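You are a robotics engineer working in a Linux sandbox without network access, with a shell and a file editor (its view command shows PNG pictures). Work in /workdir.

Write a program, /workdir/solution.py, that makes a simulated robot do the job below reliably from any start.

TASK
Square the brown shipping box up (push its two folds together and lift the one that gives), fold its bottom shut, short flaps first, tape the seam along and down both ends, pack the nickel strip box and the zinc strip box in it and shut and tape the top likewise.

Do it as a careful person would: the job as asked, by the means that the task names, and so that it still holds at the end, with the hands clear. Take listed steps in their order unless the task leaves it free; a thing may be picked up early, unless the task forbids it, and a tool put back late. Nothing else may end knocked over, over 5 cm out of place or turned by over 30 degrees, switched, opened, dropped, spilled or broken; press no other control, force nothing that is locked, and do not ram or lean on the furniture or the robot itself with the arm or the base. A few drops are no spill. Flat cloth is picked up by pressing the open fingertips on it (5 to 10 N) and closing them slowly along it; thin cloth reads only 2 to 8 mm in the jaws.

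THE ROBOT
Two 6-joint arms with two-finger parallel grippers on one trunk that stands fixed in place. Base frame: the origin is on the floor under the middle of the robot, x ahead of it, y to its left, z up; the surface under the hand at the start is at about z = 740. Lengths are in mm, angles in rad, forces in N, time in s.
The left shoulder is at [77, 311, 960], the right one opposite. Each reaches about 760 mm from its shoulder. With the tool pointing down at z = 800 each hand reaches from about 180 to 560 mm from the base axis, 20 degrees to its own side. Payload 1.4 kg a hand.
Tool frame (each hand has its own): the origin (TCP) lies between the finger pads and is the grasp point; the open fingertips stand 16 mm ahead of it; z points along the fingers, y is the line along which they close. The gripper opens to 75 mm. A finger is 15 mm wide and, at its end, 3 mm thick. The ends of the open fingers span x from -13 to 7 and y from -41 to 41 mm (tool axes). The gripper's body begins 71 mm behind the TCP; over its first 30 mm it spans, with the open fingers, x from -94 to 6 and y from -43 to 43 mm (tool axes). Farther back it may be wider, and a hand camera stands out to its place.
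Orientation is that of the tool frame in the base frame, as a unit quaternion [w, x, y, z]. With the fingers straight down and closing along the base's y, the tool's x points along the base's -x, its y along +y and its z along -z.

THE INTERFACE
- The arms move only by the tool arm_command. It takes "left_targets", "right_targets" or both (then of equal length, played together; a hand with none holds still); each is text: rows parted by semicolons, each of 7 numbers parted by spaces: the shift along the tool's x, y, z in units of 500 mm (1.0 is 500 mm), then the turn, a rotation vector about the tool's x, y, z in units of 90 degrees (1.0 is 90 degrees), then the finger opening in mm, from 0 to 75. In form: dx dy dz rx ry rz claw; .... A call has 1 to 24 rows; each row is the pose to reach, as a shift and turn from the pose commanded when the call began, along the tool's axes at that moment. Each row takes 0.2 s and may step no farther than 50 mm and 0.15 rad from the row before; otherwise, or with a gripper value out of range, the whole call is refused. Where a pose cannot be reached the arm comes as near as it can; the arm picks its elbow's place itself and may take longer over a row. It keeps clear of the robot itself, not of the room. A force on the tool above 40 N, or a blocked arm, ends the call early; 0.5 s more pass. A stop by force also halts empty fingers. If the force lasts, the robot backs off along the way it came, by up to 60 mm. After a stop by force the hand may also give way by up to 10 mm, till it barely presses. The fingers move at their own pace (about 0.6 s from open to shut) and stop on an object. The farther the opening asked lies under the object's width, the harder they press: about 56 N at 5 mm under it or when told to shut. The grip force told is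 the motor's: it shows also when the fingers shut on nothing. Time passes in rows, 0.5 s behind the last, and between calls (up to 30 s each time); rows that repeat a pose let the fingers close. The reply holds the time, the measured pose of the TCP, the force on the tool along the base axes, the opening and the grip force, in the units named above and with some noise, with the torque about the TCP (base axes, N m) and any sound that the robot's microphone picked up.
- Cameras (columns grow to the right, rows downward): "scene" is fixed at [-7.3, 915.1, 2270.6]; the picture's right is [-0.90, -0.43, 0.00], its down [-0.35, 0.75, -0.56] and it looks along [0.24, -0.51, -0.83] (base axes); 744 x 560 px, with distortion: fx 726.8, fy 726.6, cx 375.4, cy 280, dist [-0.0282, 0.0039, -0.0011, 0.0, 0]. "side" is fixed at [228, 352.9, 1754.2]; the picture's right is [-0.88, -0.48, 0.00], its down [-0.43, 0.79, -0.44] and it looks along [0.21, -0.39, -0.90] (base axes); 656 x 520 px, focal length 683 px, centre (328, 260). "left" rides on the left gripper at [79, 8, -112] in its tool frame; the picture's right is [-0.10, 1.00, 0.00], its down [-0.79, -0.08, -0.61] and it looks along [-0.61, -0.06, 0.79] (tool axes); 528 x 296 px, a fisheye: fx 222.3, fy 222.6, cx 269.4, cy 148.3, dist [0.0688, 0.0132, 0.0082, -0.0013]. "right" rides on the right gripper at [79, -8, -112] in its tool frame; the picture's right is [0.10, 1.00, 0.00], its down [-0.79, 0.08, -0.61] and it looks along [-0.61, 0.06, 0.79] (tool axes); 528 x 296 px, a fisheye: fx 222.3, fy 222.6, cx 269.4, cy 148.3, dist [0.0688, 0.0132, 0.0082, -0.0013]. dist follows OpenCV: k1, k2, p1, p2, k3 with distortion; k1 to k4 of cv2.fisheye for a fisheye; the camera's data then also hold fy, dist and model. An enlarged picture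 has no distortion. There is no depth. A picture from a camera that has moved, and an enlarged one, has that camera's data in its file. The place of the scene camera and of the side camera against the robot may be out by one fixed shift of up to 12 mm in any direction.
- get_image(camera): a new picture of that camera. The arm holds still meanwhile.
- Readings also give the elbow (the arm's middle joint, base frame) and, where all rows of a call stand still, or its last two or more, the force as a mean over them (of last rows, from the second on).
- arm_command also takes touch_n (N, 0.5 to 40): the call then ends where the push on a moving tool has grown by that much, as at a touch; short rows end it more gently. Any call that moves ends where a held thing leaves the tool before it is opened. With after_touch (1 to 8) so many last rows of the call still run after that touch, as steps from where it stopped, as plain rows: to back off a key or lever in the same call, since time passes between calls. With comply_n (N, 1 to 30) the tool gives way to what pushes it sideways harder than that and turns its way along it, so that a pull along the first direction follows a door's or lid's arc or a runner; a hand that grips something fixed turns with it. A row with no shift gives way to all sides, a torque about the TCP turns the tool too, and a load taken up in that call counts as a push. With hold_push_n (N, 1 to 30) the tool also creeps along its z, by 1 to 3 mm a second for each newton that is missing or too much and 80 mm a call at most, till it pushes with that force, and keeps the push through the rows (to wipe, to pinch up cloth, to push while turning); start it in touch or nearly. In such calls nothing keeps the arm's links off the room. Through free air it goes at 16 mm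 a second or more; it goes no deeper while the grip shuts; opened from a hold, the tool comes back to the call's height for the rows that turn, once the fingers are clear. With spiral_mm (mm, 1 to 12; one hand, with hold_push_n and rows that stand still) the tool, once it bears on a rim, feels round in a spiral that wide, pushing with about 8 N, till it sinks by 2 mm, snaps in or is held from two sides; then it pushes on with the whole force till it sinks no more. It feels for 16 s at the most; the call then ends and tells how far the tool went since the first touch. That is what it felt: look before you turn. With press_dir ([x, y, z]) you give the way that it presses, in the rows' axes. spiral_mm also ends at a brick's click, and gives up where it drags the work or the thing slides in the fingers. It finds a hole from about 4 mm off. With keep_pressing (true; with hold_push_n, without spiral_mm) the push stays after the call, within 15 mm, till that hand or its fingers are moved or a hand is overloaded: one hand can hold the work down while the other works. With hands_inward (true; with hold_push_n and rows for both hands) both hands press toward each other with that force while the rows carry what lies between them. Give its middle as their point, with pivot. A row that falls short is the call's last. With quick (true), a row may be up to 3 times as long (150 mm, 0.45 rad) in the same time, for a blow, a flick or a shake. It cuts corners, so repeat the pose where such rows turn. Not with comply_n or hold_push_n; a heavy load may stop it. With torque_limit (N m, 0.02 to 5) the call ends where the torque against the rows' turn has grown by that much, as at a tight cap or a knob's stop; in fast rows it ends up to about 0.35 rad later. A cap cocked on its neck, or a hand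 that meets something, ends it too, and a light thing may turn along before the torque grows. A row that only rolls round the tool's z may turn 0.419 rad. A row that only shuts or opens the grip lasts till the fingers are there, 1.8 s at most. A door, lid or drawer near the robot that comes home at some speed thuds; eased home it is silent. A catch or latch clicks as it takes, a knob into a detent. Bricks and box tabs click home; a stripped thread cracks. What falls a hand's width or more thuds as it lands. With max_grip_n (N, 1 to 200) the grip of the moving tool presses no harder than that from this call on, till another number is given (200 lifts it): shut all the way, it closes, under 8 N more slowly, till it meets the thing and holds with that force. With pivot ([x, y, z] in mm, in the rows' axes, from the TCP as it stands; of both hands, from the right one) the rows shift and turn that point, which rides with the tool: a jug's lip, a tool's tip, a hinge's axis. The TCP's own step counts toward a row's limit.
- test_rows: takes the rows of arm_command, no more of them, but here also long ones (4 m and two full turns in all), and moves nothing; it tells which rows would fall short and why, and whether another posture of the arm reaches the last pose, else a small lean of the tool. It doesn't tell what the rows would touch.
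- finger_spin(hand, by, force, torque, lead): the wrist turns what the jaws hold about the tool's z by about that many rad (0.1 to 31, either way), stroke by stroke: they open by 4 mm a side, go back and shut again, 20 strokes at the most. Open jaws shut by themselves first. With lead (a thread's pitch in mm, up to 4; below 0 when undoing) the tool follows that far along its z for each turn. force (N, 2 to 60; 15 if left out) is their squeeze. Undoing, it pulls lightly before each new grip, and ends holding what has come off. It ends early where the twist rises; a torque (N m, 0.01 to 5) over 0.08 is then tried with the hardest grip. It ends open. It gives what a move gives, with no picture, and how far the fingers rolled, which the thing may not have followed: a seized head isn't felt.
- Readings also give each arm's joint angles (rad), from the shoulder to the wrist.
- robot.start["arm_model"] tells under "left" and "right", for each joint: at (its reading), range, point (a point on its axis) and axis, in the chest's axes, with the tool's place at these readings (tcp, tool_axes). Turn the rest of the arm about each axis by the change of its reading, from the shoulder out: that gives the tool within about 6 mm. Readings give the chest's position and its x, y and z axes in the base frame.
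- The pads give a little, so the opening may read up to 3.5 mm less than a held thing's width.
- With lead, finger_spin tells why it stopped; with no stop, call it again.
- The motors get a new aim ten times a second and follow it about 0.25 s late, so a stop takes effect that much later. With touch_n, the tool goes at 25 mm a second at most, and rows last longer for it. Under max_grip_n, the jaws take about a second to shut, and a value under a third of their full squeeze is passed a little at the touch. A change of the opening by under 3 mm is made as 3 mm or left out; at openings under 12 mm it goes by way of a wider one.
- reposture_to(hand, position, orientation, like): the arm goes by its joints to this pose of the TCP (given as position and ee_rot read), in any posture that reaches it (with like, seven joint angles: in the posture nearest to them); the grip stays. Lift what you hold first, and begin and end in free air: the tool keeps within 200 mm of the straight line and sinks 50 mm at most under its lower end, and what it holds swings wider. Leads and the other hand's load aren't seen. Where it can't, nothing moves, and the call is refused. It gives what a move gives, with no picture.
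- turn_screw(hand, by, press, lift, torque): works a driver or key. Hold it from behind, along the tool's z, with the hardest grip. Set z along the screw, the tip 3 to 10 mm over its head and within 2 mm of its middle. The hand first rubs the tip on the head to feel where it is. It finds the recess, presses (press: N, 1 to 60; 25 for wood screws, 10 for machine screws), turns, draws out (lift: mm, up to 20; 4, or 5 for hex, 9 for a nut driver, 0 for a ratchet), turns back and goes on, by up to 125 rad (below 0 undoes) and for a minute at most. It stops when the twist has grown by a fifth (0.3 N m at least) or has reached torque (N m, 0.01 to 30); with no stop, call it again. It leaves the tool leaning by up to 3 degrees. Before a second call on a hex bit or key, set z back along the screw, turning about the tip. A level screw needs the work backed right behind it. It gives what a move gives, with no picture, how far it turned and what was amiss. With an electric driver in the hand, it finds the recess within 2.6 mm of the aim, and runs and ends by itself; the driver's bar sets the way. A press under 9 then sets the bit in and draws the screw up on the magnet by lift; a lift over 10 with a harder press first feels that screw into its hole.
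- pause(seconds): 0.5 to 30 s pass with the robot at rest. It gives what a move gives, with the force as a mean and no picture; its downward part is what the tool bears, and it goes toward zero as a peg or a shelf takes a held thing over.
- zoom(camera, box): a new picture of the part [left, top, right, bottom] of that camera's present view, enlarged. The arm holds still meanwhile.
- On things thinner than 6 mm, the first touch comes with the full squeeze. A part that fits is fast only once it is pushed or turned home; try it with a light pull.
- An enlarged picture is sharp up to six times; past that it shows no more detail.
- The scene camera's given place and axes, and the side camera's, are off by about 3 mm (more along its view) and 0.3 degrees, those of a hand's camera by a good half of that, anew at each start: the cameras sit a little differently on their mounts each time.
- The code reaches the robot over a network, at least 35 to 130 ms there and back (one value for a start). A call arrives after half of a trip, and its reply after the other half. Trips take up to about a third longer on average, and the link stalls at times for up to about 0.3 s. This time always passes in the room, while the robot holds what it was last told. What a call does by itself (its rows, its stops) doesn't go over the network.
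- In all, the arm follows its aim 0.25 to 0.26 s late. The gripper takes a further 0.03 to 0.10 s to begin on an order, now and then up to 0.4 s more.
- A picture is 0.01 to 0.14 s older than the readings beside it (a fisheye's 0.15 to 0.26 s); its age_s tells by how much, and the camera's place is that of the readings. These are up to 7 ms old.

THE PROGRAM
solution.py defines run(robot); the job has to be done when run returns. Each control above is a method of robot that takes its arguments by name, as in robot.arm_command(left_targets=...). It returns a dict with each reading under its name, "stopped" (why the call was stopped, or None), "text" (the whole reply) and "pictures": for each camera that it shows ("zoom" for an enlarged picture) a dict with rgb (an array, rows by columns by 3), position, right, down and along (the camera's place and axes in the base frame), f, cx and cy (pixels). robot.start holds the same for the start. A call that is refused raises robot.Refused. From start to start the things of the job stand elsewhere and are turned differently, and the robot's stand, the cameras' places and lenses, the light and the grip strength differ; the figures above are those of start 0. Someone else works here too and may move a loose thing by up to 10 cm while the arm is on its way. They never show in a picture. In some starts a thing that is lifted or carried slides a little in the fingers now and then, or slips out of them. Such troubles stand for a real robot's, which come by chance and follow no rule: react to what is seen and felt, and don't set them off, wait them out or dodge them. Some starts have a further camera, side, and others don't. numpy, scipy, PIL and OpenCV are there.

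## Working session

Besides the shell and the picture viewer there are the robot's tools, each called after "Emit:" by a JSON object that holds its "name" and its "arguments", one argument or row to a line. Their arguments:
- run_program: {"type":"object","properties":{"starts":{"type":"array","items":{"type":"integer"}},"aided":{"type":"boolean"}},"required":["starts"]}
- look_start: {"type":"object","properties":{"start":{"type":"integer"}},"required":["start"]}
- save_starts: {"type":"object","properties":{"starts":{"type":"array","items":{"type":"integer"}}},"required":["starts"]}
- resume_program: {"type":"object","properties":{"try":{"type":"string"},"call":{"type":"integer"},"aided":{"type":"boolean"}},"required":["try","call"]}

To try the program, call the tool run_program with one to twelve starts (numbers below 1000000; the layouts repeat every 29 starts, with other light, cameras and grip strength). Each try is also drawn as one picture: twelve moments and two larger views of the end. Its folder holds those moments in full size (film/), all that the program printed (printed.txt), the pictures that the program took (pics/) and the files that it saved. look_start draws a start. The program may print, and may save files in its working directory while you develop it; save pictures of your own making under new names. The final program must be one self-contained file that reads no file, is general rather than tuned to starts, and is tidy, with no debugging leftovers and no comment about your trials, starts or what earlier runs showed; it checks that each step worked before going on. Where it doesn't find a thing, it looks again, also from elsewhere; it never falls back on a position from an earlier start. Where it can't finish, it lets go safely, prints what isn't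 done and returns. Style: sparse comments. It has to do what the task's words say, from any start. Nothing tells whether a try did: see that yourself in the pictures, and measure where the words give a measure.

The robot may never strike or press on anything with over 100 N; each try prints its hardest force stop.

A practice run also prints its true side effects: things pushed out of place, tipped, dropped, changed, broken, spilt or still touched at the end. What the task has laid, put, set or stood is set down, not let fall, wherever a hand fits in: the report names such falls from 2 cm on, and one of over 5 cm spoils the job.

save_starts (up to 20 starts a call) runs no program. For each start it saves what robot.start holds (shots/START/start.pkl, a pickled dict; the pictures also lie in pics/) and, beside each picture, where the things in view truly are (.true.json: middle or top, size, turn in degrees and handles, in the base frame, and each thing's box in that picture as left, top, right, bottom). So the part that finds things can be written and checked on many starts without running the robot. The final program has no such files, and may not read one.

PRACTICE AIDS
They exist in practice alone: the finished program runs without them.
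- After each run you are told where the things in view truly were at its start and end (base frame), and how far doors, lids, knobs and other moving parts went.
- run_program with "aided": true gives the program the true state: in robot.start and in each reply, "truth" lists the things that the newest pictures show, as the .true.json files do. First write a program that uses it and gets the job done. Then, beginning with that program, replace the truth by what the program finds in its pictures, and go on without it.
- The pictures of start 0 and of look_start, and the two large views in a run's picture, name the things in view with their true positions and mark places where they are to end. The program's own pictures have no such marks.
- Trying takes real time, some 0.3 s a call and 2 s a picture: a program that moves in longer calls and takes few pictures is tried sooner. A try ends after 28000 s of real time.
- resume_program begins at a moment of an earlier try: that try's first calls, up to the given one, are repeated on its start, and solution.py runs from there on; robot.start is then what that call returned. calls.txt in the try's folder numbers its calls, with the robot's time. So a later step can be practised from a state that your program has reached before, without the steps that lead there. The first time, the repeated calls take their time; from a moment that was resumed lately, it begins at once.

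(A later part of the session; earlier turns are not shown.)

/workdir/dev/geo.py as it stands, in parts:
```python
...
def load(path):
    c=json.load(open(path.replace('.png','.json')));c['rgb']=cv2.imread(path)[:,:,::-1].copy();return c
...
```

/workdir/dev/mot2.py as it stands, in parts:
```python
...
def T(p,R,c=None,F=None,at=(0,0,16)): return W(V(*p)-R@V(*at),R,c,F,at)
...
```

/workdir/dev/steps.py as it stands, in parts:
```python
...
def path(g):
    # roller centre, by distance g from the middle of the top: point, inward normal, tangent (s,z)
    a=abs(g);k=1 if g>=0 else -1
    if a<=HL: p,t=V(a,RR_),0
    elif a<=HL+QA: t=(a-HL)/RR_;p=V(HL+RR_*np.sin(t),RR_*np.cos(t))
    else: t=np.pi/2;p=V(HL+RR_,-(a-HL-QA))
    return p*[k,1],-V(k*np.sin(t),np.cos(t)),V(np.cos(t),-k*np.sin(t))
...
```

```bash
cd /workdir; cat dev/steps.py
```

```text
from mot2 import *
CAMPOS={'left':V(79,8,-112),'right':V(79,-8,-112)}
RL=Rx(-35)@DOWN;RR=Rx(38)@DOWN;GR=7;aL=(0,-2.5,16);aR=(0,GR/2+2.5,16);a0=(0,2.5,16)
def pop(b,x,yl):
    L,R=b.L,b.R;hR=7
    b.move(left=T((x,yl,790),RL,0,0*Z,aL),right=T((x,yl-350,790),RR,0,0*Z,a0))
    b.move(left=T((x,yl,743),RL,0,-2*Z,aL),right=T((x,yl-350,743),RR,0,-2*Z,a0),step=15,hold=2)
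    zt=tipof(R,a0)[2];yl=tipof(L,aL)[1]
    b.move(right=[T((x,yl-348,zt+5),RR,0,0*Z,a0),T((x,yl-324,zt+4),RR,0,0*Z,a0)],step=5)
    yc=tipof(R,a0)[1]
    b.move(right=T((x,yc-6,756),RR,0,0*Z,a0))
    b.move(right=T((x,yc-6,756),RR,GR,0*Z,aR),hold=4)
    b.move(right=T((x,yc-2,738+hR),RR,GR,-2*Z,aR),step=5,hold=2)
    b.move(right=T((x,yc,738+hR),RR,GR,(0,8,0),aR),left=W(F=(0,-6,-2)))
    print('seat',tipof(R,aR)[1]-yc)
    b.move(right=T((x,yc,738+hR+28),RR,GR,None,aR),step=5)
    b.move(left=W(F=(0,-18,-2)),right=W(F=(0,18,-1.8)),hold=2)
    return yc+135
def arcpt(x,yf,th):
    t=D(th);d=V(0,-np.cos(t),np.sin(t));n=V(0,-np.sin(t),-np.cos(t))
    s=min(18,max(0,th-20)*.4)
    u=d if th>69 else V(0,-np.cos(D(69)),np.sin(D(69)))
    return V(x,yf,742)+135*d-s*u+min(3,s/3)*n
def ori(sg,g,psi):
    d=V(np.sin(D(psi)),0,-np.cos(D(psi)));z=V(0,sg*np.cos(D(g)),0)+np.sin(D(g))*d;y=-np.cross(Y,d)
    return np.c_[np.cross(y,z),y,z]
def flip(b,c0,c1,zmid,look,F=8,lean=50):
    L,R=b.L,b.R;RLf=Rx(-lean)@DOWN;aT=(-6,0,15);hw=[103]
    def pose(c,ps,out,f): return T(c+(hw[0]+out)*Y,RLf,0,-f*Y,aL),T(c-(hw[0]+out)*Y,ori(1,30,ps),56,f*Y,aT)
    def go(seq,**k):
        P=[pose(*s) for s in seq];return b.move(left=[p[0] for p in P],right=[p[1] for p in P],**k)
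    l,r=pose(c0+60*Z,55,50,0)
    b.move(left=l);jmove(b,R,r['p'],r['R'],D(V(0,40,150,-60,30,85)),c=56)
    go([(c0,55,25,0),(c0,55,5,0)],step=20)
    go([(c0,55,-4,0),(c0,55,-4,F)],step=4,hold=2);look()
    hw[0]=(tipof(L,aL)[1]-tipof(R,aT)[1])/2;print('hw',hw)
    seq=[]
    for a in range(0,91,10):
        u=a/90;c=c0+(c1-c0)*u;c[2]=max(c[2]+10,zmid(a));seq.append((c,55-a,0,F))
    go(seq[:2],step=15);look();go(seq[2:5],step=15);look();go(seq[5:],step=15);look()
    go([(c1,-35,0,F)],step=5,hold=2);look()
    go([(c1,-35,0,0),(c1,-35,25,0)],step=8);look()
def boxpose(b):
    for k in list(b.truth):
        if 'wall' in k: del b.truth[k]
    b.pic('side');b.pic('scene');b.angles()
    l,r=V(*b.truth['box left wall']['centre']),V(*b.truth['box right wall']['centre'])
    u=unit((l-r)*[1,1,0]);u*=np.sign(u[1]);yaw=np.degrees(np.arctan2(-u[0],u[1]))
    print('   box',(l+r)/2,yaw)
    return (l+r)/2,yaw
def flip2(b,c0,yaw,c1,zc,F=8,p0=55):
    L,R=b.L,b.R;aT=(6,0,15);hw=[103]
    def pose(c,yw,ps,out,f):
        Q=Rz(yw);u=Q@Y
        return T(c+(hw[0]+out)*u,Q@Rx(-50)@DOWN,0,-f*u,aL),T(c-(hw[0]+out)*u,Q@ori(1,30,ps),56,f*u,aT)
    def go(seq,**k):
        P=[pose(*s) for s in seq];return b.move(left=[p[0] for p in P],right=[p[1] for p in P],**k)
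    span=lambda:np.linalg.norm(tipof(L,aL)-tipof(R,aT))
    l,r=pose(c0+60*Z,yaw,p0,50,0)
    b.move(left=l);jmove(b,R,r['p'],r['R'],D(V(0,40,150,-60,30,85)),c=56)
    go([(c0,yaw,p0,25,0),(c0,yaw,p0,5,0)],step=20)
    go([(c0,yaw,p0,-6,0),(c0,yaw,p0,-6,F)],step=4,hold=2)
    hw[0]=span()/2;print('hw',hw)
    up=V(c0[0],c0[1],zc);up1=V(c1[0],c1[1],zc)
    seq=[(up,yaw,p0,0,F)]+[(up+(up1-up)*a/90,yaw*(1-a/90),p0-a,0,F) for a in (5,15,30,45,60,75,90)]+[(c1,0,p0-90,0,F)]
    ok=True
    for s in seq:
        go([s],step=5,turn=.05);print('   span',span()-2*hw[0])
        if span()<2*hw[0]-8: ok=False;break
    c,yw,ps=s[:3]
    go([(c,yw,ps,0,0),(c,yw,ps,35,0)],step=5)
    go([(V(c[0],c[1],900),yw,ps,50,0)])
    return ok
def standup(b,c,yaw,c1,yaw1,look=lambda:0):
    R=b.R;Q=Rz(yaw);piv=V(c[0],c[1],740)+Q@V(115.5,-15,0)
    def Rp(p,yw): return Rz(yw)@aim((np.cos(D(p)),0,-np.sin(D(p))),-Y)
    sg=np.sign(-Rp(55,0)[2,1])
    def hook(a,p,depth,gap,off=(0,0,0)): return T(piv+Q@(Ry(a)@V(-231,0,143)+off),Rp(p,yaw),gap,at=(0,sg*gap/2,16-depth))
    b.move(right=hook(0,60,0,75,(-20,0,70)))
    b.move(right=[hook(0,55,15,75,(-15,0,0)),hook(0,40,48,75,(-4,0,-3))],step=15);look()
    b.move(right=[hook(a,40-a,50,g) for a,g in((5,60),(10,45),(15,28),(20,12))],step=10);look()
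    b.move(right=W(c=0),hold=4);look()
    E0=piv+Q@Ry(20)@V(-231,0,143);m0=E0+Q@Ry(20)@V(115.5,15,-71.5)
    def carry(a,m,yw,lift):
        m=V(m[0],m[1],740+lift+73*np.cos(D(a))+115.5*np.sin(D(a)))
        return T(m+Rz(yw)@Ry(a)@V(-115.5,-15,71.5),Rp(a,yw),0,at=(0,0,16-50))
    b.move(right=[carry(20,m0,yaw,12)]+[carry(a,m0+(c1-m0)*(a-20)/70,yaw+(yaw1-yaw)*max(0,a-40)/50,15) for a in range(30,91,10)],step=20);look()
    b.move(right=carry(90,c1,yaw1,-1),step=5,hold=2);look()
    b.move(right=W(c=40),hold=3);b.move(right=W(R.gp+65*Z,Rz(30)@Ry(-14)@Rz(-30)@R.gR));look()
def standing(b):
    b.pic('side');b.pic('scene');b.angles();t=b.truth
    l,r=V(*t['box left wall']['centre']),V(*t['box right wall']['centre'])
    u=unit((l-r)*[1,1,0]);u*=np.sign(u@V(1,1,0));c=(l+r)/2;c[2]=901
    print('   box',c,np.degrees(np.arctan2(u[1],u[0])));return c,u
def flap(c,o,hw,r,th,lean,F=0,side=0,xs=1):
    H=c+o*hw+side*np.cross(Z,o);t=D(th);d=Z*np.cos(t)-o*np.sin(t);n=o*np.cos(t)+Z*np.sin(t)
    z=-Z*np.cos(D(lean))-o*np.sin(D(lean))
    return T(H+r*d+3*n,aim(z,o if xs==1 else xs),0,-F*n,(0,0,15))
def fl(c,o,hw,r,th,lean,F=0,dx=-35,pitch=0,gap=0):
    s=np.cross(Z,o);s*=np.sign(s[0]);H=c+o*hw+dx*s;t=D(th);d=Z*np.cos(t)-o*np.sin(t);n=o*np.cos(t)+Z*np.sin(t)
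    z=(-Z*np.cos(D(lean))-o*np.sin(D(lean)))*np.cos(D(pitch))+s*np.sin(D(pitch))
    return T(H+r*d+3*n,aim(z,-s),gap,-F*n,(0,0,14))
def turnbox(b,c,u,c1,top=972):
    R=b.R;yaw=np.degrees(np.arctan2(-u[0],u[1]))
    def pose(m,yw,dz,g=None,p=0): return T(V(m[0],m[1],top-45+dz)+Rz(yw)@V(-72,0,0),Ry(-p)@Rz(yw)@aim(-Z,-Y),g)
    b.move(right=[pose(c,yaw,62,45),pose(c,yaw,0)],step=20,hold=2);b.move(right=W(c=0),hold=4)
    b.move(right=[pose(c,yaw,12)]+[pose(c+(c1-c)*k/6,yaw+(-90-yaw)*k/6,12) for k in range(1,7)]+[pose(c1,-90,-1)],step=15,hold=2)
    b.move(right=W(c=40),hold=3);b.move(right=pose(c1,-90,62,None,15))
RP=Rz(-35)@Ry(-25)@DOWN
aP=(0,0,16)
PARKR=T((280,-350,980),Ry(-10)@DOWN,0);PARKL=T((280,300,980),Ry(-10)@DOWN,0)
BETA=35
GRT=Ry(-BETA)@DOWN;GP=V(-195,33.5,-8);GAT=GRT.T@-GP
def takegun(b):
    R=b.R;g=b.truth['red tape gun'];G=Rz(g['yaw']);C=V(*g['centre'])+G@V(141.5,-50.5,0);P=C+G@GP
    b.move(right=[W(P-G@GRT[:,2]*90,G@GRT,60)]);b.move(right=W(P),step=15,hold=2)
    b.move(right=W(c=0),hold=4)
    R.mass=.45;R.com=GRT.T@(V(-110,55,0)-GP)
    b.move(right=W(P+180*Z),step=15,hold=2)
    return P,G
def gunpose(c,u,s,z,al,F=(0,0),dy=0):
    psi=np.degrees(np.arctan2(-u[1],-u[0]))
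    return T(c-u*s+Z*z+dy*np.cross(Z,u),gunR(psi,al)@GRT,at=GAT,F=-u*F[0]-Z*F[1])
def across(c,u,s,y,z,F=0,lean=55,yaw=0):
    v=np.cross(Z,u);R=Rz(yaw)@aim(-Z*np.cos(D(lean))-v*np.sin(D(lean)),-u)
    return T(c-u*s+v*y+Z*z,R,0,-F*Z,(0,-2.5,15))
def longflaps(b,c,u,look):
    L,R=b.L,b.R;v=np.cross(Z,u)
    def P(sg,*s): return fl(c,sg*v,72,*s,dx=0,pitch=10)
    def go(seq,**k): b.move(left=[P(1,*s) for s in seq],right=[P(-1,*s) for s in seq],**k)
    prog=lambda:72-(tipof(L)-tipof(R))@v/2
    go([(95,-35,45,0)]);go([(68,-25,45,0),(64,-10,45,0)],step=15)
    go([(62,0,45,0),(62,15,45,5),(62,22,45,7)],step=6,hold=3);print('   prog',prog())
    if prog()<20:
        go([(60,20,45,12)],step=6,hold=3)
        for k in range(60):
            if prog()>27 or DRY: break
            b.call('pause',seconds=4)
        print('   waited',4*k,prog())
    go([(60,35,45,7),(58,45,45,7),(55,60,45,6),(52,75,45,6),(50,90,45,7)],step=6);b.call('pause',seconds=12);look()
    m=(tipof(L)+tipof(R))/2;c=c+v*((m-c)@v);print('   seam',c);t=c+2*Z
    b.move(left=[P(1,54,a,45,0) for a in(70,45)]+[across(t,u,70,10,62),across(t,u,70,-9,52)],step=15)
    b.move(left=[across(t,u,70,-9,30,0),across(t,u,70,-9,10,4),across(t,u,70,-9,0,9)],step=8,hold=2);look()
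    b.move(right=[W(F=0*Z),P(-1,70,45,45,0)],left=W(F=-13*Z),step=15);b.move(right=PARKR);look()
    return t
def closedbox(b):
    t=b.truth['box'];u=Rz(t['yaw'])@X;v=np.cross(Z,u);c=V(*t['centre'])
    k=np.sign(v@(V(*b.truth['box back wall']['centre'])-c));c=c+72*k*v;c[2]+=48;return c,u*np.sign(u[0])
def gunlook(b,p=1):
    b.pic('side');c,u=closedbox(b)
    if p:
        b.pic('left');b.zoomat('side',c+40*u,300)
    b.angles();P,G=trueroller(b);v=np.cross(Z,u);M=np.array([-u,v,Z])
    print('     roller s,y,z true',ii(M@(P-c)),'read',ii(M@(tipof(b.R,GAT)-c)),'axis',ii(np.degrees(M@G[:,2])[[0,2]]),'al %.0f'%np.degrees(np.arctan2(-G[2,0],G[:,0]@u)),{k:v for k,v in b.r.items() if 'sound' in k or 'heard' in k})
def actual(h):
    _,_,A,P=h.chain.fk(h.qd,True);J=np.cross(A,h.gp+h.gR@h.at-P)
    C=J.T@(J/KP[:,None])/1000
    return h.F-np.linalg.solve(C,tipof(h,h.at)-h.gp-h.gR@h.at)
class Gun:
    def __init__(s,b,c,u): s.b,s.c,s.u=b,c,u;s.v=np.cross(Z,u);s.M=np.array([-u,s.v,Z]);s.dF=np.zeros(3)
    def pos(s): return s.M@(tipof(s.b.R,GAT)-s.c)
    def go(s,x,z,al,ang=None,Fn=4,pull=3,y=0,gain=.7,hold=1):
        R=s.b.R;w=gunpose(s.c,s.u,x,z,al,dy=y)
        if ang is None: w['F']=np.zeros(3);s.dF[:]=0
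        else:
            n=-s.u*np.cos(D(ang))-Z*np.sin(D(ang));t=Z*np.cos(D(ang))-s.u*np.sin(D(ang))
            w['F']=n*Fn+t*(pull+s.dF[0])+s.v*s.dF[1]
        v,s.b.verbose=s.b.verbose,False;r=s.b.move(right=w,step=7,hold=hold);s.b.verbose=v
        F=actual(R)
        if ang is not None:
            s.dF[:2]=np.clip(s.dF[:2]+gain*V((F-R.F)@t,(F-R.F)@s.v),-4,4)
        print(s.b.n,'goal',ii((x,y,z)),'at',ii(s.pos()),'F',(s.M@F).round(1),'dF',s.dF[:2].round(1),r.get('heard') or '',r['stopped'] or '',[v[:70] for k,v in r.items() if 'reach' in k] or '')
HL=99;RR_=17;QA=np.pi/2*RR_
def path(g):
    # roller centre, by distance g from the middle of the top: point, inward normal, tangent (s,z)
    a=abs(g);k=1 if g>=0 else -1
    if a<=HL: p,t=V(a,RR_),0
    elif a<=HL+QA: t=(a-HL)/RR_;p=V(HL+RR_*np.sin(t),RR_*np.cos(t))
    else: t=np.pi/2;p=V(HL+RR_,-(a-HL-QA))
    return p*[k,1],-V(k*np.sin(t),np.cos(t)),V(np.cos(t),-k*np.sin(t))
def along(s,z):
    a=abs(s);k=1 if s>=0 else -1
    if a<=HL and z>-4: return s
    if z<=0: return k*(HL+QA-z)
    return k*(HL+RR_*np.arctan2(a-HL,z))
ALPHA=([-200,-135,-90,0,95,200],[85,84,74,55,37,37])
class Gun2:
    def __init__(s,b,c,u):
        s.b=b;s.frame(c,u);s.off=np.zeros(3);s.Ft=0;s.steer=0;s.Fv=0;s.g=None
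    def frame(s,c,u): s.c,s.u=c,u;s.v=np.cross(Z,u);s.M=np.array([-u,s.v,Z])
    def pos(s): return s.M@(tipof(s.b.R,GAT)-s.c)+s.off
    def put(s,x,y,z,al,F=(0,0,0),n=None,hold=0,step=7):
        psi=np.degrees(np.arctan2(-s.u[1],-s.u[0]))
        w=T(s.c+s.M.T@(V(x,y,z)-s.off),Rz(-s.steer*n)@gunR(psi,al)@GRT if np.isscalar(n) else gunR(psi,al)@GRT,at=GAT,F=s.M.T@V(*F))
        if n is not None and not np.isscalar(n): w=T(s.c+s.M.T@(V(x,y,z)-s.off),rot(s.M.T@n,D(s.steer))@gunR(psi,al)@GRT,at=GAT,F=s.M.T@V(*F))
        v,s.b.verbose=s.b.verbose,False;r=s.b.move(right=w,step=step,hold=hold);s.b.verbose=v
        if r.get('heard') or r['stopped']: print(s.b.n,'  **',r.get('heard'),r['stopped'])
        return r
    def look(s,zoom=False,fix=True):
        if DRY: return
        b=s.b;b.pic('side');c,u=closedbox(b)
        if zoom: b.zoomat('side',c+40*u,300);b.pic('left')
        P,G=trueroller(b)
        if fix: s.frame(c,u)
        t=s.M@(P-s.c);o=t-(s.pos()-s.off)
        if fix: s.off=o if s.g is None else (s.off+o)/2
        g=lambda n:b.truth.get('box '+n+' bottom flap',{}).get('now',np.nan)
        print('      true',ii(t),'off',ii(o),'axis',ii(np.degrees(s.M@G[:,2])[[0,2]]),'al %.0f'%np.degrees(np.arctan2(-G[2,0],G[:,0]@u)),'box',ii(c),'%.0f/%.0f'%(g('front'),g('back')))
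    def roll(s,to,Fn=5,d=4,most=40,every=5):
        a=s.pos();g=along(a[0],a[2]);out=[]
        if DRY and s.g is not None: g=s.g
        for k in range(most):
            if g>=to-1: break
            p0,n0,_=path(g);en=np.clip((a[[0,2]]-p0)@n0,-8,8)*.8
            s.g=g+d;p,n,t=path(s.g);p=p+en*n;F=n*((2.5 if HL-2<abs(s.g)<HL+QA+4 else Fn)-.6*max(0,s.Ft-3))+t*s.Ft
            s.steer=np.clip(a[1]*.8,-6,6)
            s.put(p[0],0,p[1],np.interp(s.g,*ALPHA),(F[0],s.Fv,F[1]),-V(n[0],0,n[1]))
            a=s.pos();g=along(a[0],a[2]) if not DRY else s.g
            s.Ft=np.clip(s.Ft+np.clip(.12*(s.g-g),-1,.5),-1,6)
            out.append('%.0f/%.0f/%.0f:%.1f'%(g,a[1],(a[[0,2]]-path(g)[0])@path(g)[1],s.Ft))
            if len(out)==every: print(s.b.n,*out);out=[];s.look();a=s.pos();g=along(a[0],a[2]) if not DRY else s.g
        print(s.b.n,*out)
        return g>=to-1
def putgun(b,P,G):
    R=b.R;jmove(b,R,P+170*Z,G@GRT,D(V(-45,0,115,36,62,-43)))
    b.move(right=[W(P+30*Z),W(P+1*Z)],step=12,hold=2);R.mass=0;b.move(right=W(P),hold=1);b.move(right=W(c=60),hold=3);b.move(right=W(P-G@GRT[:,2]*40+60*Z),step=15)
def Rf(ps,g):
    B=Z*np.cos(D(ps))+X*np.sin(D(ps));z=-Y*np.cos(D(g))+B*np.sin(D(g));x=-(B*np.cos(D(g))+Y*np.sin(D(g)));return np.c_[x,np.cross(z,x),z]
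def turnover(b,c,u,c1,look,F=12,gap=70,d=44):
    L,R=b.L,b.R;yaw=np.degrees(np.arctan2(u[1],u[0]));hw=[73,73];aR=(0,2.5,15)
    def pose(m,yw,ps,g,out=0,f=F):
        Q=Rz(yw);v=Q@Y
        return T(m+(hw[0]+out)*v,Q@Rf(ps,g),gap,-f*v,(np.clip(g*1.4-1,-8,6),0,15)),T(m-(hw[1]+out)*v,Q@Rx(50)@Ry(-10)@DOWN,0,f*v,aR)
    def go(seq,**k):
        P=[pose(*s) for s in seq];return b.move(left=[p[0] for p in P],right=[p[1] for p in P],**k)
    span=lambda:np.linalg.norm(tipof(L,L.at)-tipof(R,R.at))
    m0=c-d*Z;m1=V(c1[0],c1[1],740+d);up=V(m0[0],m0[1],920)
    l,r=pose(m0+70*Z,yaw,0,-15,50,0);jmove(b,L,l['p'],l['R'],D(V(-30,30,120,-40,150,0)),c=gap);b.move(right=r)
    go([(m0,yaw,0,-15,30,0),(m0,yaw,0,-15,6,0)],step=20);look()
    go([(m0,yaw,0,-15,-5,0),(m0,yaw,0,-15,-5,F)],step=4,hold=2)
    v=np.cross(Z,u);hw[:]=(tipof(L,L.at)-m0)@v,(m0-tipof(R,R.at))@v;s0=span();print('hw',hw,s0);look()
    def mid(k): return V(*(m0+(m1-m0)*k)[:2],920)
    for seq in([(up,yaw,0,-12)],[(mid(.1),0,30,-5),(mid(.15),0,60,0)],[(mid(.25),0,90,2),(mid(.4),0,105,10),(mid(.6),0,120,25)],[(mid(.85),0,150,42),(mid(1),0,180,50)],[(m1+20*Z,0,180,50)],[(m1-2*Z,0,180,50)]):
        go(seq,step=8,turn=.06);print('   span',span()-s0);look()
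        if span()<s0-15: return False
    go([(m1,0,180,50,0,0),(m1,0,180,50,25,0)],step=5);go([(m1+150*Z,0,180,50,60,0)]);look()
    return True
def turnover(b,c,u,c1,look,F=7,gap=70,d=46):
    L,R=b.L,b.R;yaw=np.degrees(np.arctan2(u[1],u[0]));hw=[73,73];aR=(0,2.5,15);bias=np.zeros((2,3))
    def pose(m,yw,ps,g,out=0,f=F):
        Q=Rz(yw);v=Q@Y
        return T(m+(hw[0]+out)*v+bias[0],Q@Rf(ps,g),gap,-f*v,(np.clip(g*1.4-1,-8,6),0,15)),T(m-(hw[1]+out)*v+bias[1],Q@Rx(45)@Ry(-10)@DOWN,0,f*v,aR)
    def go(seq,**k):
        P=[pose(*s) for s in seq];return b.move(left=[p[0] for p in P],right=[p[1] for p in P],**k)
    span=lambda:np.linalg.norm(tipof(L,L.at)-tipof(R,R.at))
    m0=c-d*Z;m1=V(c1[0],c1[1],740+d)
    l,r=pose(m0+70*Z,yaw,0,-15,50,0);jmove(b,L,l['p'],l['R'],D(V(-30,30,120,-40,150,0)),c=gap);b.move(right=r)
    go([(m0,yaw,0,-15,30,0),(m0,yaw,0,-15,6,0)],step=20)
    go([(m0,yaw,0,-15,-5,0),(m0,yaw,0,-15,-5,F)],step=4,hold=2)
    v=np.cross(Z,u);hw[:]=(tipof(L,L.at)-m0)@v,(m0-tipof(R,R.at))@v;s0=span();print('hw',hw,s0);look()
    K=np.array([(0,m0[2],1,0,-15),(0,920,1,0,-12),(.1,925,0,30,-5),(.15,925,0,60,0),(.25,920,0,90,2),(.4,920,0,105,10),(.6,910,0,120,25),(.85,880,0,150,42),(1,830,0,180,50),(1,m1[2]-2,0,180,50)]);N=[5,4,4,4,2,3,5,5,4]
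    b.verbose=False
    for i,n in enumerate(N):
        o=[]
        for j in range(1,n+1):
            k,z,yw,ps,g=K[i]+(K[i+1]-K[i])*j/n;m=m0+(m1-m0)*k;m[2]=z
            go([(m,yaw*yw,ps,g)],step=8,turn=.07,hold=0)
            e=np.array([tipof(h,h.at)-h.gp-h.gR@h.at for h in(L,R)])+bias
            v=Rz(yaw*yw)@Y;e-=np.outer(e@v,v)
            if z>m1[2]+15: bias[:]=np.clip(bias-.6*e,-25,25)
            o.append('%s%s %.0f %.0f;'%(ii(e[0,[0,2]]),ii(e[1,[0,2]]),span()-s0,(actual(R)-actual(L))@v/2))
        print(b.n,ps,*o);look()
        if span()<s0-15: return False
    b.verbose=True
    go([(m1,0,180,50,0,0),(m1,0,180,50,25,0)],step=5);go([(m1+150*Z,0,180,50,60,0)]);look()
    return True
def rollover(b,c,u,c1,look,F=9,s=72,d=66,lean=45):
    L,R=b.L,b.R;yaw=np.degrees(np.arctan2(u[1],u[0]));hw=[73,73];bias=np.zeros((2,3))
    def pose(m,yw,out=0,f=F):
        Q=Rz(yw);v=Q@Y
        return [T(m+k*(hw[i]+out)*v+bias[i],Q@Rx(-k*lean)@Ry(-10)@DOWN,0,-k*f*v,(0,-k*2.5,15)) for i,k in enumerate((1,-1))]
    def go(seq,**k):
        P=[pose(*s) for s in seq];return b.move(left=[p[0] for p in P],right=[p[1] for p in P],**k)
    span=lambda:np.linalg.norm(tipof(L,L.at)-tipof(R,R.at))
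    m0=c-d*Z-s*u
    go([(m0+110*Z,yaw,50,0),(m0,yaw,30,0),(m0,yaw,6,0)],step=20)
    go([(m0,yaw,-5,0),(m0,yaw,-5,F)],step=4,hold=2)
    v=np.cross(Z,u);hw[:]=(tipof(L,L.at)-m0)@v,(m0-tipof(R,R.at))@v;s0=span();print('hw',hw,s0);look()
    r=np.hypot(102+s,d)
    K=[(m0[0],m0[1],m0[2],yaw),(m0[0]+15,m0[1],900,yaw),(m0[0]+30,m0[1],955,yaw),(290,c1[1],955,0),(300,c1[1],740+r-4,0)]
    K+=[(300+r*np.sin(D(a))*k,c1[1],736+r*np.cos(D(a)),0) for a,k in((20,1),(40,1),(55,.97))]+[(c1[0]+s,c1[1],740+d-2,0)]
    K=np.array(K);b.verbose=False
    for i in range(len(K)-1):
        o=[];n=int(np.ceil(np.linalg.norm(K[i+1,:3]-K[i,:3])/18))
        for j in range(1,n+1):
            k=K[i]+(K[i+1]-K[i])*j/n
            go([(k[:3],k[3])],step=8,turn=.07,hold=0)
            e=np.array([tipof(h,h.at)-h.gp-h.gR@h.at for h in(L,R)])+bias
            v=Rz(k[3])@Y;e-=np.outer(e@v,v);e-=e.mean(0)
            bias[:]=np.clip(bias-.6*e,-25,25)
            o.append('%s %.0f %.0f;'%(ii(2*e[0,[0,2]]),span()-s0,(actual(R)-actual(L))@v/2))
        print(b.n,ii(k),*o);look()
        if span()<s0-15: return False
    b.verbose=True
    go([(k[:3],0,0,0),(k[:3],0,25,0)],step=5);go([(k[:3]+150*Z,0,60,0)]);look()
    return True
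def sidestand(b,c,yaw,c1,yaw1,look):
    # c: middle of the closed end of the box that lies on its end wall
    R=b.R;gp=V(-124,72,50);gR=aim(X*np.cos(D(5))-Z*np.sin(D(5)),-Z)
    corners=np.array([(x,0,z) for x in(0,-164) for z in(-102,102)],float);mid=V(-70,0,0)
    def pose(m,yw,a,lift,back=0,gap=None):
        B=Rz(yw)@Ry(a);o=V(m[0],m[1],0)-B@mid;o[2]=740+lift-(corners@B.T)[:,2].min()
        return W(o+B@(gp-back*X),B@gR,gap)
    m0=c+Rz(yaw)@mid;w=pose(m0,yaw,0,25,62,60)
    jmove(b,R,w['p'],w['R'],D(V(60,20,130,-30,30,50)),c=60)
    b.move(right=[pose(m0,yaw,0,0,62),pose(m0,yaw,0,0)],step=15,hold=2);look();b.move(right=W(c=0),hold=4)
    b.move(right=[pose(m0,yaw,0,15)]+[pose(m0+(c1-m0)*a/90,yaw+(yaw1-yaw)*max(0,a-30)/60,a,20) for a in range(15,91,15)],step=15);look()
    b.move(right=pose(c1,yaw1,90,-1),step=6,hold=2);look()
    b.move(right=W(c=40),hold=3);b.move(right=W(R.gp+70*Z,Ry(-12)@R.gR));look()
def upright(b):
    b.pic('side');b.pic('scene');b.angles();t=b.truth['box'];v=Rz(t['yaw'])@Y;u=Rz(t['yaw'])@X;c=V(*t['centre'])
    k=np.sign(v@(V(*b.truth['box back wall']['centre'])-c));c=c+72*k*v;c[2]=835;print('   box',c,u);return c,u*np.sign(u@V(1,1,0))
def pack(b,name,c,u,k):
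    L=b.L;t=b.truth[name];P=V(*t['centre'])+4*Z;yaw=(t['yaw']+90)%180-90
    pit=float(np.clip((np.hypot(P[0]-60,P[1]-300)-420)/3,0,30)) if P[0]>280 else -14;G=Ry(-pit)@DOWN
    b.move(left=[W(P+120*Z,Rz(yaw)@G,75),W(P)],step=20,hold=2);b.move(left=W(c=0),hold=4);L.mass=.1
    b.move(left=[W(P+60*Z),W(V(P[0]-10,P[1],950),Rz(yaw)@Ry(-max(pit,12))@DOWN)],step=20,hold=2);print(L.f)
    Q=V(c[0],c[1],768)+u*k*33;y1=np.degrees(np.arctan2(u[1],u[0]))-90
    b.move(left=[W(V(Q[0],Q[1],950),Rz(y1)@Ry(-max(pit,12))@DOWN)],hold=2);b.pic('left')
    b.move(left=[W(V(Q[0],Q[1],850),Rz(y1)@Ry(-max(pit,0))@DOWN),W(Q)],step=12,hold=2);L.mass=0;b.move(left=W(c=64),hold=3);b.pic('left');b.move(left=W(V(Q[0],Q[1],950),Rz(y1)@Ry(-max(pit,12))@DOWN),step=15)
```

Emit:
{"name": "run_program", "arguments": {
  "starts": [26,22,1],
  "aided": true
}}

```text
start 26: the program crashed; ended at 100 s after 130 calls; force stops 0; side effects: ct gun is still touched; ct zinc is still touched; picture: runs/064_start26/film.png
truly, at the start (base frame, mm): brown shipping box middle [350.0, -105.0, 742.0], turned -90.0 degrees; nickel strip box middle [361.0, 136.0, 758.0], turned 115.0 degrees; brown shipping box inside top [310.0, -105.0, 813.0], turned -90.0 degrees; zinc strip box middle [473.0, 180.0, 758.0], turned 133.0 degrees; brown shipping box left bottom flap middle [273.0, -75.0, 748.0], turned to 0.0 degrees (shut 90.0, open 0.0); brown shipping box front bottom flap middle [269.0, -105.0, 742.0], turned to 0.0 degrees (shut 90.0, open 0.0); brown shipping box left wall middle [350.0, -75.0, 748.0], turned to 2.0 degrees (shut 90.0, open 0.0); brown shipping box back bottom flap middle [269.0, -245.0, 751.0], turned to 0.0 degrees (shut 90.0, open 0.0); brown shipping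 box back wall middle [350.0, -245.0, 751.0], turned to 178.0 degrees (shut 90.0, open 0.0); brown shipping box left top flap middle [427.0, -75.0, 748.0], turned to 0.0 degrees (shut 90.0, open 0.0); brown shipping box front top flap middle [431.0, -105.0, 742.0], turned to 0.0 degrees (shut 90.0, open 0.0); brown shipping box right bottom flap middle [273.0, -275.0, 744.0], turned to -0.0 degrees (shut 90.0, open 0.0); brown shipping box right wall middle [350.0, -275.0, 744.0], turned to 2.0 degrees (shut 90.0, open 0.0); brown shipping box back top flap middle [431.0, -245.0, 751.0], turned to 0.0 degrees (shut 90.0, open 0.0); brown shipping box right top flap middle [428.0, -275.0, 744.0], turned to -0.0 degrees (shut 90.0, open 0.0); red tape gun middle [389.0, -488.0, 769.0], turned 5.0 degrees
truly, at the end (base frame, mm): nickel strip box middle [361.0, 136.0, 758.0], turned 115.0 degrees; brown shipping box inside top [310.0, -105.0, 813.0], turned -90.0 degrees; zinc strip box middle [416.0, 74.0, 1095.0], turned -148.0 degrees; red tape gun middle [341.0, -423.0, 1047.0], turned 4.0 degrees; brown shipping box right bottom flap middle [273.0, -275.0, 744.0], turned to -0.0 degrees (shut 90.0, open 0.0); brown shipping box right wall middle [350.0, -275.0, 744.0], turned to 2.0 degrees (shut 90.0, open 0.0); brown shipping box back bottom flap middle [269.0, -245.0, 751.0], turned to 0.0 degrees (shut 90.0, open 0.0); brown shipping box back wall middle [350.0, -245.0, 751.0], turned to 178.0 degrees (shut 90.0, open 0.0); brown shipping box right top flap middle [428.0, -275.0, 744.0], turned to -0.0 degrees (shut 90.0, open 0.0); brown shipping box back top flap middle [431.0, -245.0, 751.0], turned to 0.0 degrees (shut 90.0, open 0.0); brown shipping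 box left top flap middle [427.0, -75.0, 748.0], turned to 0.0 degrees (shut 90.0, open 0.0); brown shipping box left wall middle [350.0, -75.0, 748.0], turned to 2.0 degrees (shut 90.0, open 0.0); brown shipping box front top flap middle [431.0, -105.0, 742.0], turned to 0.0 degrees (shut 90.0, open 0.0); brown shipping box left bottom flap middle [273.0, -75.0, 748.0], turned to 0.0 degrees (shut 90.0, open 0.0); brown shipping box front bottom flap middle [269.0, -105.0, 742.0], turned to 0.0 degrees (shut 90.0, open 0.0)
truly, parts that move: brown shipping box left bottom flap turns from 90 (shut) to 0 (open) degrees: 0 at the start, 0 to 0 on the way, 0 at the end; brown shipping box front bottom flap turns from 90 (shut) to 0 (open) degrees: 0 at the start, 0 to 0 on the way, 0 at the end; brown shipping box left wall turns from 90 (shut) to 0 (open) degrees: 2 at the start, 2 to 2 on the way, 2 at the end; brown shipping box back bottom flap turns from 90 (shut) to 0 (open) degrees: 0 at the start, 0 to 0 on the way, 0 at the end; brown shipping box back wall turns from 90 (shut) to 0 (open) degrees: 178 at the start, 178 to 178 on the way, 178 at the end; brown shipping box left top flap turns from 90 (shut) to 0 (open) degrees: 0 at the start, 0 to 0 on the way, 0 at the end; brown shipping box front top flap turns from 90 (shut) to 0 (open) degrees: 0 at the start, 0 to 0 on the way, 0 at the end; brown shipping box right bottom flap turns from 90 (shut) to 0 (open) degrees: -0 at the start, -0 to -0 on the way, -0 at the end
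Traceback (most recent call last):
  File "solution.py", line 26, in run
    if k>0: b.repost(L,V(280,400,1000),Ry(-10)@DOWN)
            ~~~~~~~~^^^^^^^^^^^^^^^^^^^^^^^^^^^^^^^^
  File "/workdir/dev/mot2.py", line 121, in g
    r=f(s,*a,**k);snap(s);return r
  File "/workdir/dev/mot2.py", line 51, in repost
    r=s.call('reposture_to',hand=h.name,position=[float(v) for v in p],orientation=[float(v) for v in R2q(R)],**k)
  File "/workdir/dev/mot.py", line 31, in call
    s.n+=1;return s.take(getattr(s.robot,name)(**k))
                         ~~~~~~~~~~~~~~~~~~~~~^^^^^
Refused: it found no way there; nothing moved

start 22: the program crashed; ended at 101 s after 131 calls; force stops 0; side effects: ct gun is still touched; ct zinc is still touched; picture: runs/064_start22/film.png
truly, at the start (base frame, mm): brown shipping box middle [404.0, -117.0, 742.0], turned -92.0 degrees; nickel strip box middle [383.0, 121.0, 758.0], turned -70.0 degrees; brown shipping box inside top [364.0, -115.0, 813.0], turned -92.0 degrees; zinc strip box middle [523.0, 72.0, 758.0], turned 117.0 degrees; brown shipping box front bottom flap middle [323.0, -114.0, 742.0], turned to 0.0 degrees (shut 90.0, open 0.0); brown shipping box back bottom flap middle [317.0, -254.0, 751.0], turned to 0.0 degrees (shut 90.0, open 0.0); brown shipping box back wall middle [399.0, -257.0, 751.0], turned to 178.0 degrees (shut 90.0, open 0.0); brown shipping box left bottom flap middle [328.0, -84.0, 748.0], turned to 0.0 degrees (shut 90.0, open 0.0); brown shipping box left wall middle [405.0, -87.0, 748.0], turned to 2.0 degrees (shut 90.0, open 0.0); brown shipping box right bottom flap middle [320.0, -284.0, 744.0], turned to -0.0 degrees (shut 90.0, open 0.0); brown shipping box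 right wall middle [397.0, -287.0, 744.0], turned to 2.0 degrees (shut 90.0, open 0.0); brown shipping box front top flap middle [485.0, -120.0, 742.0], turned to 0.0 degrees (shut 90.0, open 0.0); brown shipping box back top flap middle [480.0, -260.0, 751.0], turned to 0.0 degrees (shut 90.0, open 0.0); brown shipping box left top flap middle [483.0, -90.0, 748.0], turned to 0.0 degrees (shut 90.0, open 0.0); brown shipping box right top flap middle [475.0, -290.0, 744.0], turned to -0.0 degrees (shut 90.0, open 0.0); red tape gun middle [557.0, -452.0, 769.0], turned -7.0 degrees
truly, at the end (base frame, mm): brown shipping box middle [404.0, -117.0, 742.0], turned -92.0 degrees; nickel strip box middle [383.0, 121.0, 758.0], turned -70.0 degrees; brown shipping box inside top [364.0, -115.0, 813.0], turned -92.0 degrees; zinc strip box middle [402.0, 76.0, 1103.0], turned -149.0 degrees; red tape gun middle [341.0, -434.0, 1035.0], turned -10.0 degrees; brown shipping box right bottom flap middle [320.0, -284.0, 744.0], turned to -0.0 degrees (shut 90.0, open 0.0); brown shipping box back bottom flap middle [317.0, -254.0, 751.0], turned to 0.0 degrees (shut 90.0, open 0.0); brown shipping box right wall middle [397.0, -287.0, 744.0], turned to 2.0 degrees (shut 90.0, open 0.0); brown shipping box back wall middle [399.0, -257.0, 751.0], turned to 178.0 degrees (shut 90.0, open 0.0); brown shipping box right top flap middle [475.0, -290.0, 744.0], turned to -0.0 degrees (shut 90.0, open 0.0); brown shipping box back top flap middle [480.0, -260.0, 751.0], turned to 0.0 degrees (shut 90.0, open 0.0); brown shipping box left wall middle [405.0, -87.0, 748.0], turned to 2.0 degrees (shut 90.0, open 0.0); brown shipping box left bottom flap middle [328.0, -84.0, 748.0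], turned to 0.0 degrees (shut 90.0, open 0.0); brown shipping box left top flap middle [483.0, -90.0, 748.0], turned to 0.0 degrees (shut 90.0, open 0.0); brown shipping box front bottom flap middle [323.0, -114.0, 742.0], turned to 0.0 degrees (shut 90.0, open 0.0); brown shipping box front top flap middle [485.0, -120.0, 742.0], turned to 0.0 degrees (shut 90.0, open 0.0)
truly, parts that move: brown shipping box front bottom flap turns from 90 (shut) to 0 (open) degrees: 0 at the start, 0 to 0 on the way, 0 at the end; brown shipping box back bottom flap turns from 90 (shut) to 0 (open) degrees: 0 at the start, 0 to 0 on the way, 0 at the end; brown shipping box back wall turns from 90 (shut) to 0 (open) degrees: 178 at the start, 178 to 178 on the way, 178 at the end; brown shipping box left bottom flap turns from 90 (shut) to 0 (open) degrees: 0 at the start, 0 to 0 on the way, 0 at the end; brown shipping box left wall turns from 90 (shut) to 0 (open) degrees: 2 at the start, 2 to 2 on the way, 2 at the end; brown shipping box right bottom flap turns from 90 (shut) to 0 (open) degrees: -0 at the start, -0 to -0 on the way, -0 at the end; brown shipping box right wall turns from 90 (shut) to 0 (open) degrees: 2 at the start, 2 to 2 on the way, 2 at the end; brown shipping box front top flap turns from 90 (shut) to 0 (open) degrees: 0 at the start, 0 to 0 on the way, 0 at the end
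Traceback (most recent call last):
  File "solution.py", line 26, in run
    if k>0: b.repost(L,V(280,400,1000),Ry(-10)@DOWN)
            ~~~~~~~~^^^^^^^^^^^^^^^^^^^^^^^^^^^^^^^^
  File "/workdir/dev/mot2.py", line 121, in g
    r=f(s,*a,**k);snap(s);return r
  File "/workdir/dev/mot2.py", line 51, in repost
    r=s.call('reposture_to',hand=h.name,position=[float(v) for v in p],orientation=[float(v) for v in R2q(R)],**k)
  File "/workdir/dev/mot.py", line 31, in call
    s.n+=1;return s.take(getattr(s.robot,name)(**k))
                         ~~~~~~~~~~~~~~~~~~~~~^^^^^
Refused: it found no way there; nothing moved

start 1: the program crashed; ended at 89 s after 129 calls; force stops 0; side effects: ct zinc is still touched; picture: runs/064_start1/film.png
truly, at the start (base frame, mm): brown shipping box middle [293.0, -8.0, 742.0], turned -67.0 degrees; nickel strip box middle [236.0, 174.0, 758.0], turned -59.0 degrees; brown shipping box inside top [257.0, -24.0, 813.0], turned -67.0 degrees; zinc strip box middle [372.0, 180.0, 758.0], turned -52.0 degrees; brown shipping box left wall middle [282.0, 19.0, 748.0], turned to 2.0 degrees (shut 90.0, open 0.0); brown shipping box left bottom flap middle [210.0, -11.0, 748.0], turned to 0.0 degrees (shut 90.0, open 0.0); brown shipping box front bottom flap middle [219.0, -40.0, 742.0], turned to 0.0 degrees (shut 90.0, open 0.0); brown shipping box back wall middle [349.0, -137.0, 751.0], turned to 178.0 degrees (shut 90.0, open 0.0); brown shipping box back bottom flap middle [274.0, -169.0, 751.0], turned to 0.0 degrees (shut 90.0, open 0.0); brown shipping box left top flap middle [353.0, 50.0, 748.0], turned to 0.0 degrees (shut 90.0, open 0.0); brown shipping box front top flap middle [368.0, 24.0, 742.0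], turned to 0.0 degrees (shut 90.0, open 0.0); brown shipping box right wall middle [361.0, -165.0, 744.0], turned to 2.0 degrees (shut 90.0, open 0.0); brown shipping box right bottom flap middle [289.0, -195.0, 744.0], turned to -0.0 degrees (shut 90.0, open 0.0); brown shipping box back top flap middle [423.0, -105.0, 751.0], turned to 0.0 degrees (shut 90.0, open 0.0); brown shipping box right top flap middle [432.0, -134.0, 744.0], turned to -0.0 degrees (shut 90.0, open 0.0); red tape gun middle [375.0, -344.0, 769.0], turned 6.0 degrees
truly, at the end (base frame, mm): nickel strip box middle [236.0, 174.0, 758.0], turned -59.0 degrees; brown shipping box inside top [257.0, -24.0, 813.0], turned -67.0 degrees; zinc strip box middle [383.0, 92.0, 1112.0], turned 24.0 degrees; brown shipping box left top flap middle [353.0, 50.0, 748.0], turned to 0.0 degrees (shut 90.0, open 0.0); brown shipping box front top flap middle [368.0, 24.0, 742.0], turned to 0.0 degrees (shut 90.0, open 0.0); brown shipping box left wall middle [282.0, 19.0, 748.0], turned to 2.0 degrees (shut 90.0, open 0.0); red tape gun middle [375.0, -344.0, 769.0], turned 6.0 degrees; brown shipping box left bottom flap middle [210.0, -11.0, 748.0], turned to 0.0 degrees (shut 90.0, open 0.0); brown shipping box back top flap middle [423.0, -105.0, 751.0], turned to 0.0 degrees (shut 90.0, open 0.0); brown shipping box front bottom flap middle [219.0, -40.0, 742.0], turned to 0.0 degrees (shut 90.0, open 0.0); brown shipping box back wall middle [349.0, -137.0, 751.0], turned to 178.0 degrees (shut 90.0, open 0.0); box leaflet middle [654.0, -86.0, 873.0], turned -92.0 degrees; brown shipping box right top flap middle [432.0, -134.0, 744.0], turned to -0.0 degrees (shut 90.0, open 0.0); brown shipping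 box right bottom flap middle [289.0, -195.0, 744.0], turned to -0.0 degrees (shut 90.0, open 0.0)
truly, parts that move: brown shipping box left wall turns from 90 (shut) to 0 (open) degrees: 2 at the start, 2 to 2 on the way, 2 at the end; brown shipping box left bottom flap turns from 90 (shut) to 0 (open) degrees: 0 at the start, 0 to 0 on the way, 0 at the end; brown shipping box front bottom flap turns from 90 (shut) to 0 (open) degrees: 0 at the start, 0 to 0 on the way, 0 at the end; brown shipping box back wall turns from 90 (shut) to 0 (open) degrees: 178 at the start, 178 to 178 on the way, 178 at the end; brown shipping box back bottom flap turns from 90 (shut) to 0 (open) degrees: 0 at the start, 0 to 0 on the way, 0 at the end; brown shipping box left top flap turns from 90 (shut) to 0 (open) degrees: 0 at the start, 0 to 0 on the way, 0 at the end; brown shipping box front top flap turns from 90 (shut) to 0 (open) degrees: 0 at the start, 0 to 0 on the way, 0 at the end; brown shipping box right wall turns from 90 (shut) to 0 (open) degrees: 2 at the start, 2 to 2 on the way, 2 at the end
Traceback (most recent call last):
  File "solution.py", line 26, in run
    if k>0: b.repost(L,V(280,400,1000),Ry(-10)@DOWN)
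            ~~~~~~~~^^^^^^^^^^^^^^^^^^^^^^^^^^^^^^^^
  File "/workdir/dev/mot2.py", line 121, in g
    r=f(s,*a,**k);snap(s);return r
  File "/workdir/dev/mot2.py", line 51, in repost
    r=s.call('reposture_to',hand=h.name,position=[float(v) for v in p],orientation=[float(v) for v in R2q(R)],**k)
  File "/workdir/dev/mot.py", line 31, in call
    s.n+=1;return s.take(getattr(s.robot,name)(**k))
                         ~~~~~~~~~~~~~~~~~~~~~^^^^^
Refused: it found no way there; nothing moved
```

```bash
cd /workdir; cat > tools/cal1.py <<'E'
import sys;sys.path.insert(0,'/workdir/dev')
from steps import *
import glob
def states(d):
    f=open(d+'/states.pkl','rb');o=[]
    while True:
        try:o.append(pickle.load(f))
        except EOFError: return o
for s in (26,22,1):
    S=states('runs/064_start%d'%s);data=[];prev=None
    for a,e in zip(S,S[1:]):
        if e['n']==a['n']+1 and 'zinc strip box' in e['truth'] and np.allclose(e['L'].p,a['L'].p,atol=1) and e['n']>10:
            data.append((e['L'].q,e['L'].p,e['L'].R,e['truth']['zinc strip box'],e['L'].gap,e['L'].f,e['L'].cp,e['L'].cR))
    print(s,len(data));pickle.dump(data,open('view/cal%d.pkl'%s,'wb'))
    for d in data[:8]: print(ii(np.degrees(d[0])),ii(d[2].T@(V(*d[3]['centre'])-d[1])),d[4],{k:v for k,v in d[3].items() if k not in('name','box')})
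E
python3 tools/cal1.py
```

```text
26 60
(19,-10,129,44,144,-12) (-9,3,11) 51.7 {'centre': [332.0, 366.0, 984.0], 'size': [100.0, 52.0, 36.0], 'yaw': 154.0, 'tilt': 58, 'foot_top_z': [949.0, 1019.0]}
(7,-15,107,45,146,-35) (-8,-5,9) 51.7 {'centre': [361.0, 418.0, 1126.0], 'size': [100.0, 52.0, 36.0], 'yaw': 154.0, 'tilt': 65, 'foot_top_z': [1088.0, 1163.0]}
(10,-2,105,44,138,-52) (-9,-2,10) 51.7 {'centre': [417.0, 389.0, 1070.0], 'size': [100.0, 52.0, 36.0], 'yaw': 138.0, 'tilt': 56, 'foot_top_z': [1028.0, 1113.0]}
(10,17,101,64,138,-60) (-7,7,3) 51.7 {'centre': [405.0, 394.0, 989.0], 'size': [100.0, 52.0, 36.0], 'yaw': 118.0, 'tilt': 50, 'foot_top_z': [934.0, 1043.0]}
(21,17,97,37,107,-63) (-8,-4,14) 51.7 {'centre': [503.0, 214.0, 947.0], 'size': [100.0, 52.0, 36.0], 'yaw': 100.0, 'tilt': 31, 'foot_top_z': [915.0, 979.0]}
(9,9,106,42,103,-62) (-4,-5,13) 51.7 {'centre': [452.0, 310.0, 942.0], 'size': [100.0, 52.0, 36.0], 'yaw': 112.0, 'tilt': 25, 'foot_top_z': [913.0, 972.0]}
(-18,9,84,40,98,-71) (-10,-13,16) 51.7 {'centre': [497.0, 496.0, 1082.0], 'size': [100.0, 52.0, 36.0], 'yaw': 127.0, 'tilt': 44, 'foot_top_z': [1047.0, 1118.0]}
(-36,7,102,62,66,-102) (-13,-5,16) 51.7 {'centre': [365.0, 465.0, 948.0], 'size': [100.0, 52.0, 36.0], 'yaw': 110.0, 'tilt': 23, 'foot_top_z': [909.0, 987.0]}
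22 60
(19,-10,128,44,145,-12) (-8,1,5) 52.2 {'centre': [331.0, 358.0, 990.0], 'size': [100.0, 52.0, 36.0], 'yaw': 156.0, 'tilt': 57, 'foot_top_z': [953.0, 1026.0]}
(7,-14,107,45,146,-34) (-5,-0,4) 52.2 {'centre': [356.0, 416.0, 1131.0], 'size': [100.0, 52.0, 36.0], 'yaw': 157.0, 'tilt': 64, 'foot_top_z': [1092.0, 1169.0]}
(10,-2,105,44,138,-52) (-6,1,6) 52.2 {'centre': [413.0, 389.0, 1074.0], 'size': [100.0, 52.0, 36.0], 'yaw': 141.0, 'tilt': 56, 'foot_top_z': [1032.0, 1116.0]}
(10,17,100,64,138,-60) (-7,3,2) 52.2 {'centre': [401.0, 393.0, 991.0], 'size': [100.0, 52.0, 36.0], 'yaw': 122.0, 'tilt': 52, 'foot_top_z': [936.0, 1047.0]}
(21,17,98,37,107,-63) (-9,-1,9) 52.2 {'centre': [501.0, 215.0, 953.0], 'size': [100.0, 52.0, 36.0], 'yaw': 102.0, 'tilt': 32, 'foot_top_z': [920.0, 985.0]}
(9,9,105,42,103,-62) (-5,-2,8) 52.2 {'centre': [453.0, 310.0, 948.0], 'size': [100.0, 52.0, 36.0], 'yaw': 114.0, 'tilt': 26, 'foot_top_z': [917.0, 979.0]}
(-18,9,84,40,98,-71) (-5,-5,10) 52.2 {'centre': [494.0, 501.0, 1090.0], 'size': [100.0, 52.0, 36.0], 'yaw': 129.0, 'tilt': 45, 'foot_top_z': [1055.0, 1126.0]}
(-36,7,102,62,66,-101) (-8,-3,10) 52.2 {'centre': [363.0, 471.0, 952.0], 'size': [100.0, 52.0, 36.0], 'yaw': 111.0, 'tilt': 22, 'foot_top_z': [915.0, 990.0]}
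1 59
(8,-15,108,45,146,-34) (-1,2,-1) 52.1 {'centre': [348.0, 416.0, 1134.0], 'size': [100.0, 52.0, 36.0], 'yaw': -22.0, 'tilt': 64, 'foot_top_z': [1094.0, 1174.0]}
(10,-2,105,44,138,-52) (-1,1,0) 52.1 {'centre': [407.0, 390.0, 1079.0], 'size': [100.0, 52.0, 36.0], 'yaw': -38.0, 'tilt': 56, 'foot_top_z': [1038.0, 1120.0]}
(10,17,101,64,139,-60) (-3,-3,1) 52.1 {'centre': [394.0, 394.0, 991.0], 'size': [100.0, 52.0, 36.0], 'yaw': -56.0, 'tilt': 53, 'foot_top_z': [936.0, 1047.0]}
(21,17,97,37,107,-63) (-9,-1,0) 52.1 {'centre': [497.0, 214.0, 960.0], 'size': [100.0, 52.0, 36.0], 'yaw': -77.0, 'tilt': 33, 'foot_top_z': [927.0, 993.0]}
(9,9,106,42,103,-62) (-4,-1,1) 52.1 {'centre': [448.0, 311.0, 956.0], 'size': [100.0, 52.0, 36.0], 'yaw': -66.0, 'tilt': 27, 'foot_top_z': [925.0, 987.0]}
(-17,8,84,40,99,-71) (0,1,1) 52.1 {'centre': [486.0, 504.0, 1101.0], 'size': [100.0, 52.0, 36.0], 'yaw': -50.0, 'tilt': 46, 'foot_top_z': [1066.0, 1137.0]}
(-36,7,102,62,66,-101) (-1,-2,3) 52.1 {'centre': [358.0, 479.0, 959.0], 'size': [100.0, 52.0, 36.0], 'yaw': -70.0, 'tilt': 21, 'foot_top_z': [923.0, 996.0]}
(-34,-21,129,73,53,-76) (0,1,3) 52.1 {'centre': [234.0, 334.0, 954.0], 'size': [100.0, 52.0, 36.0], 'yaw': -41.0, 'tilt': 33, 'foot_top_z': [909.0, 999.0]}
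```

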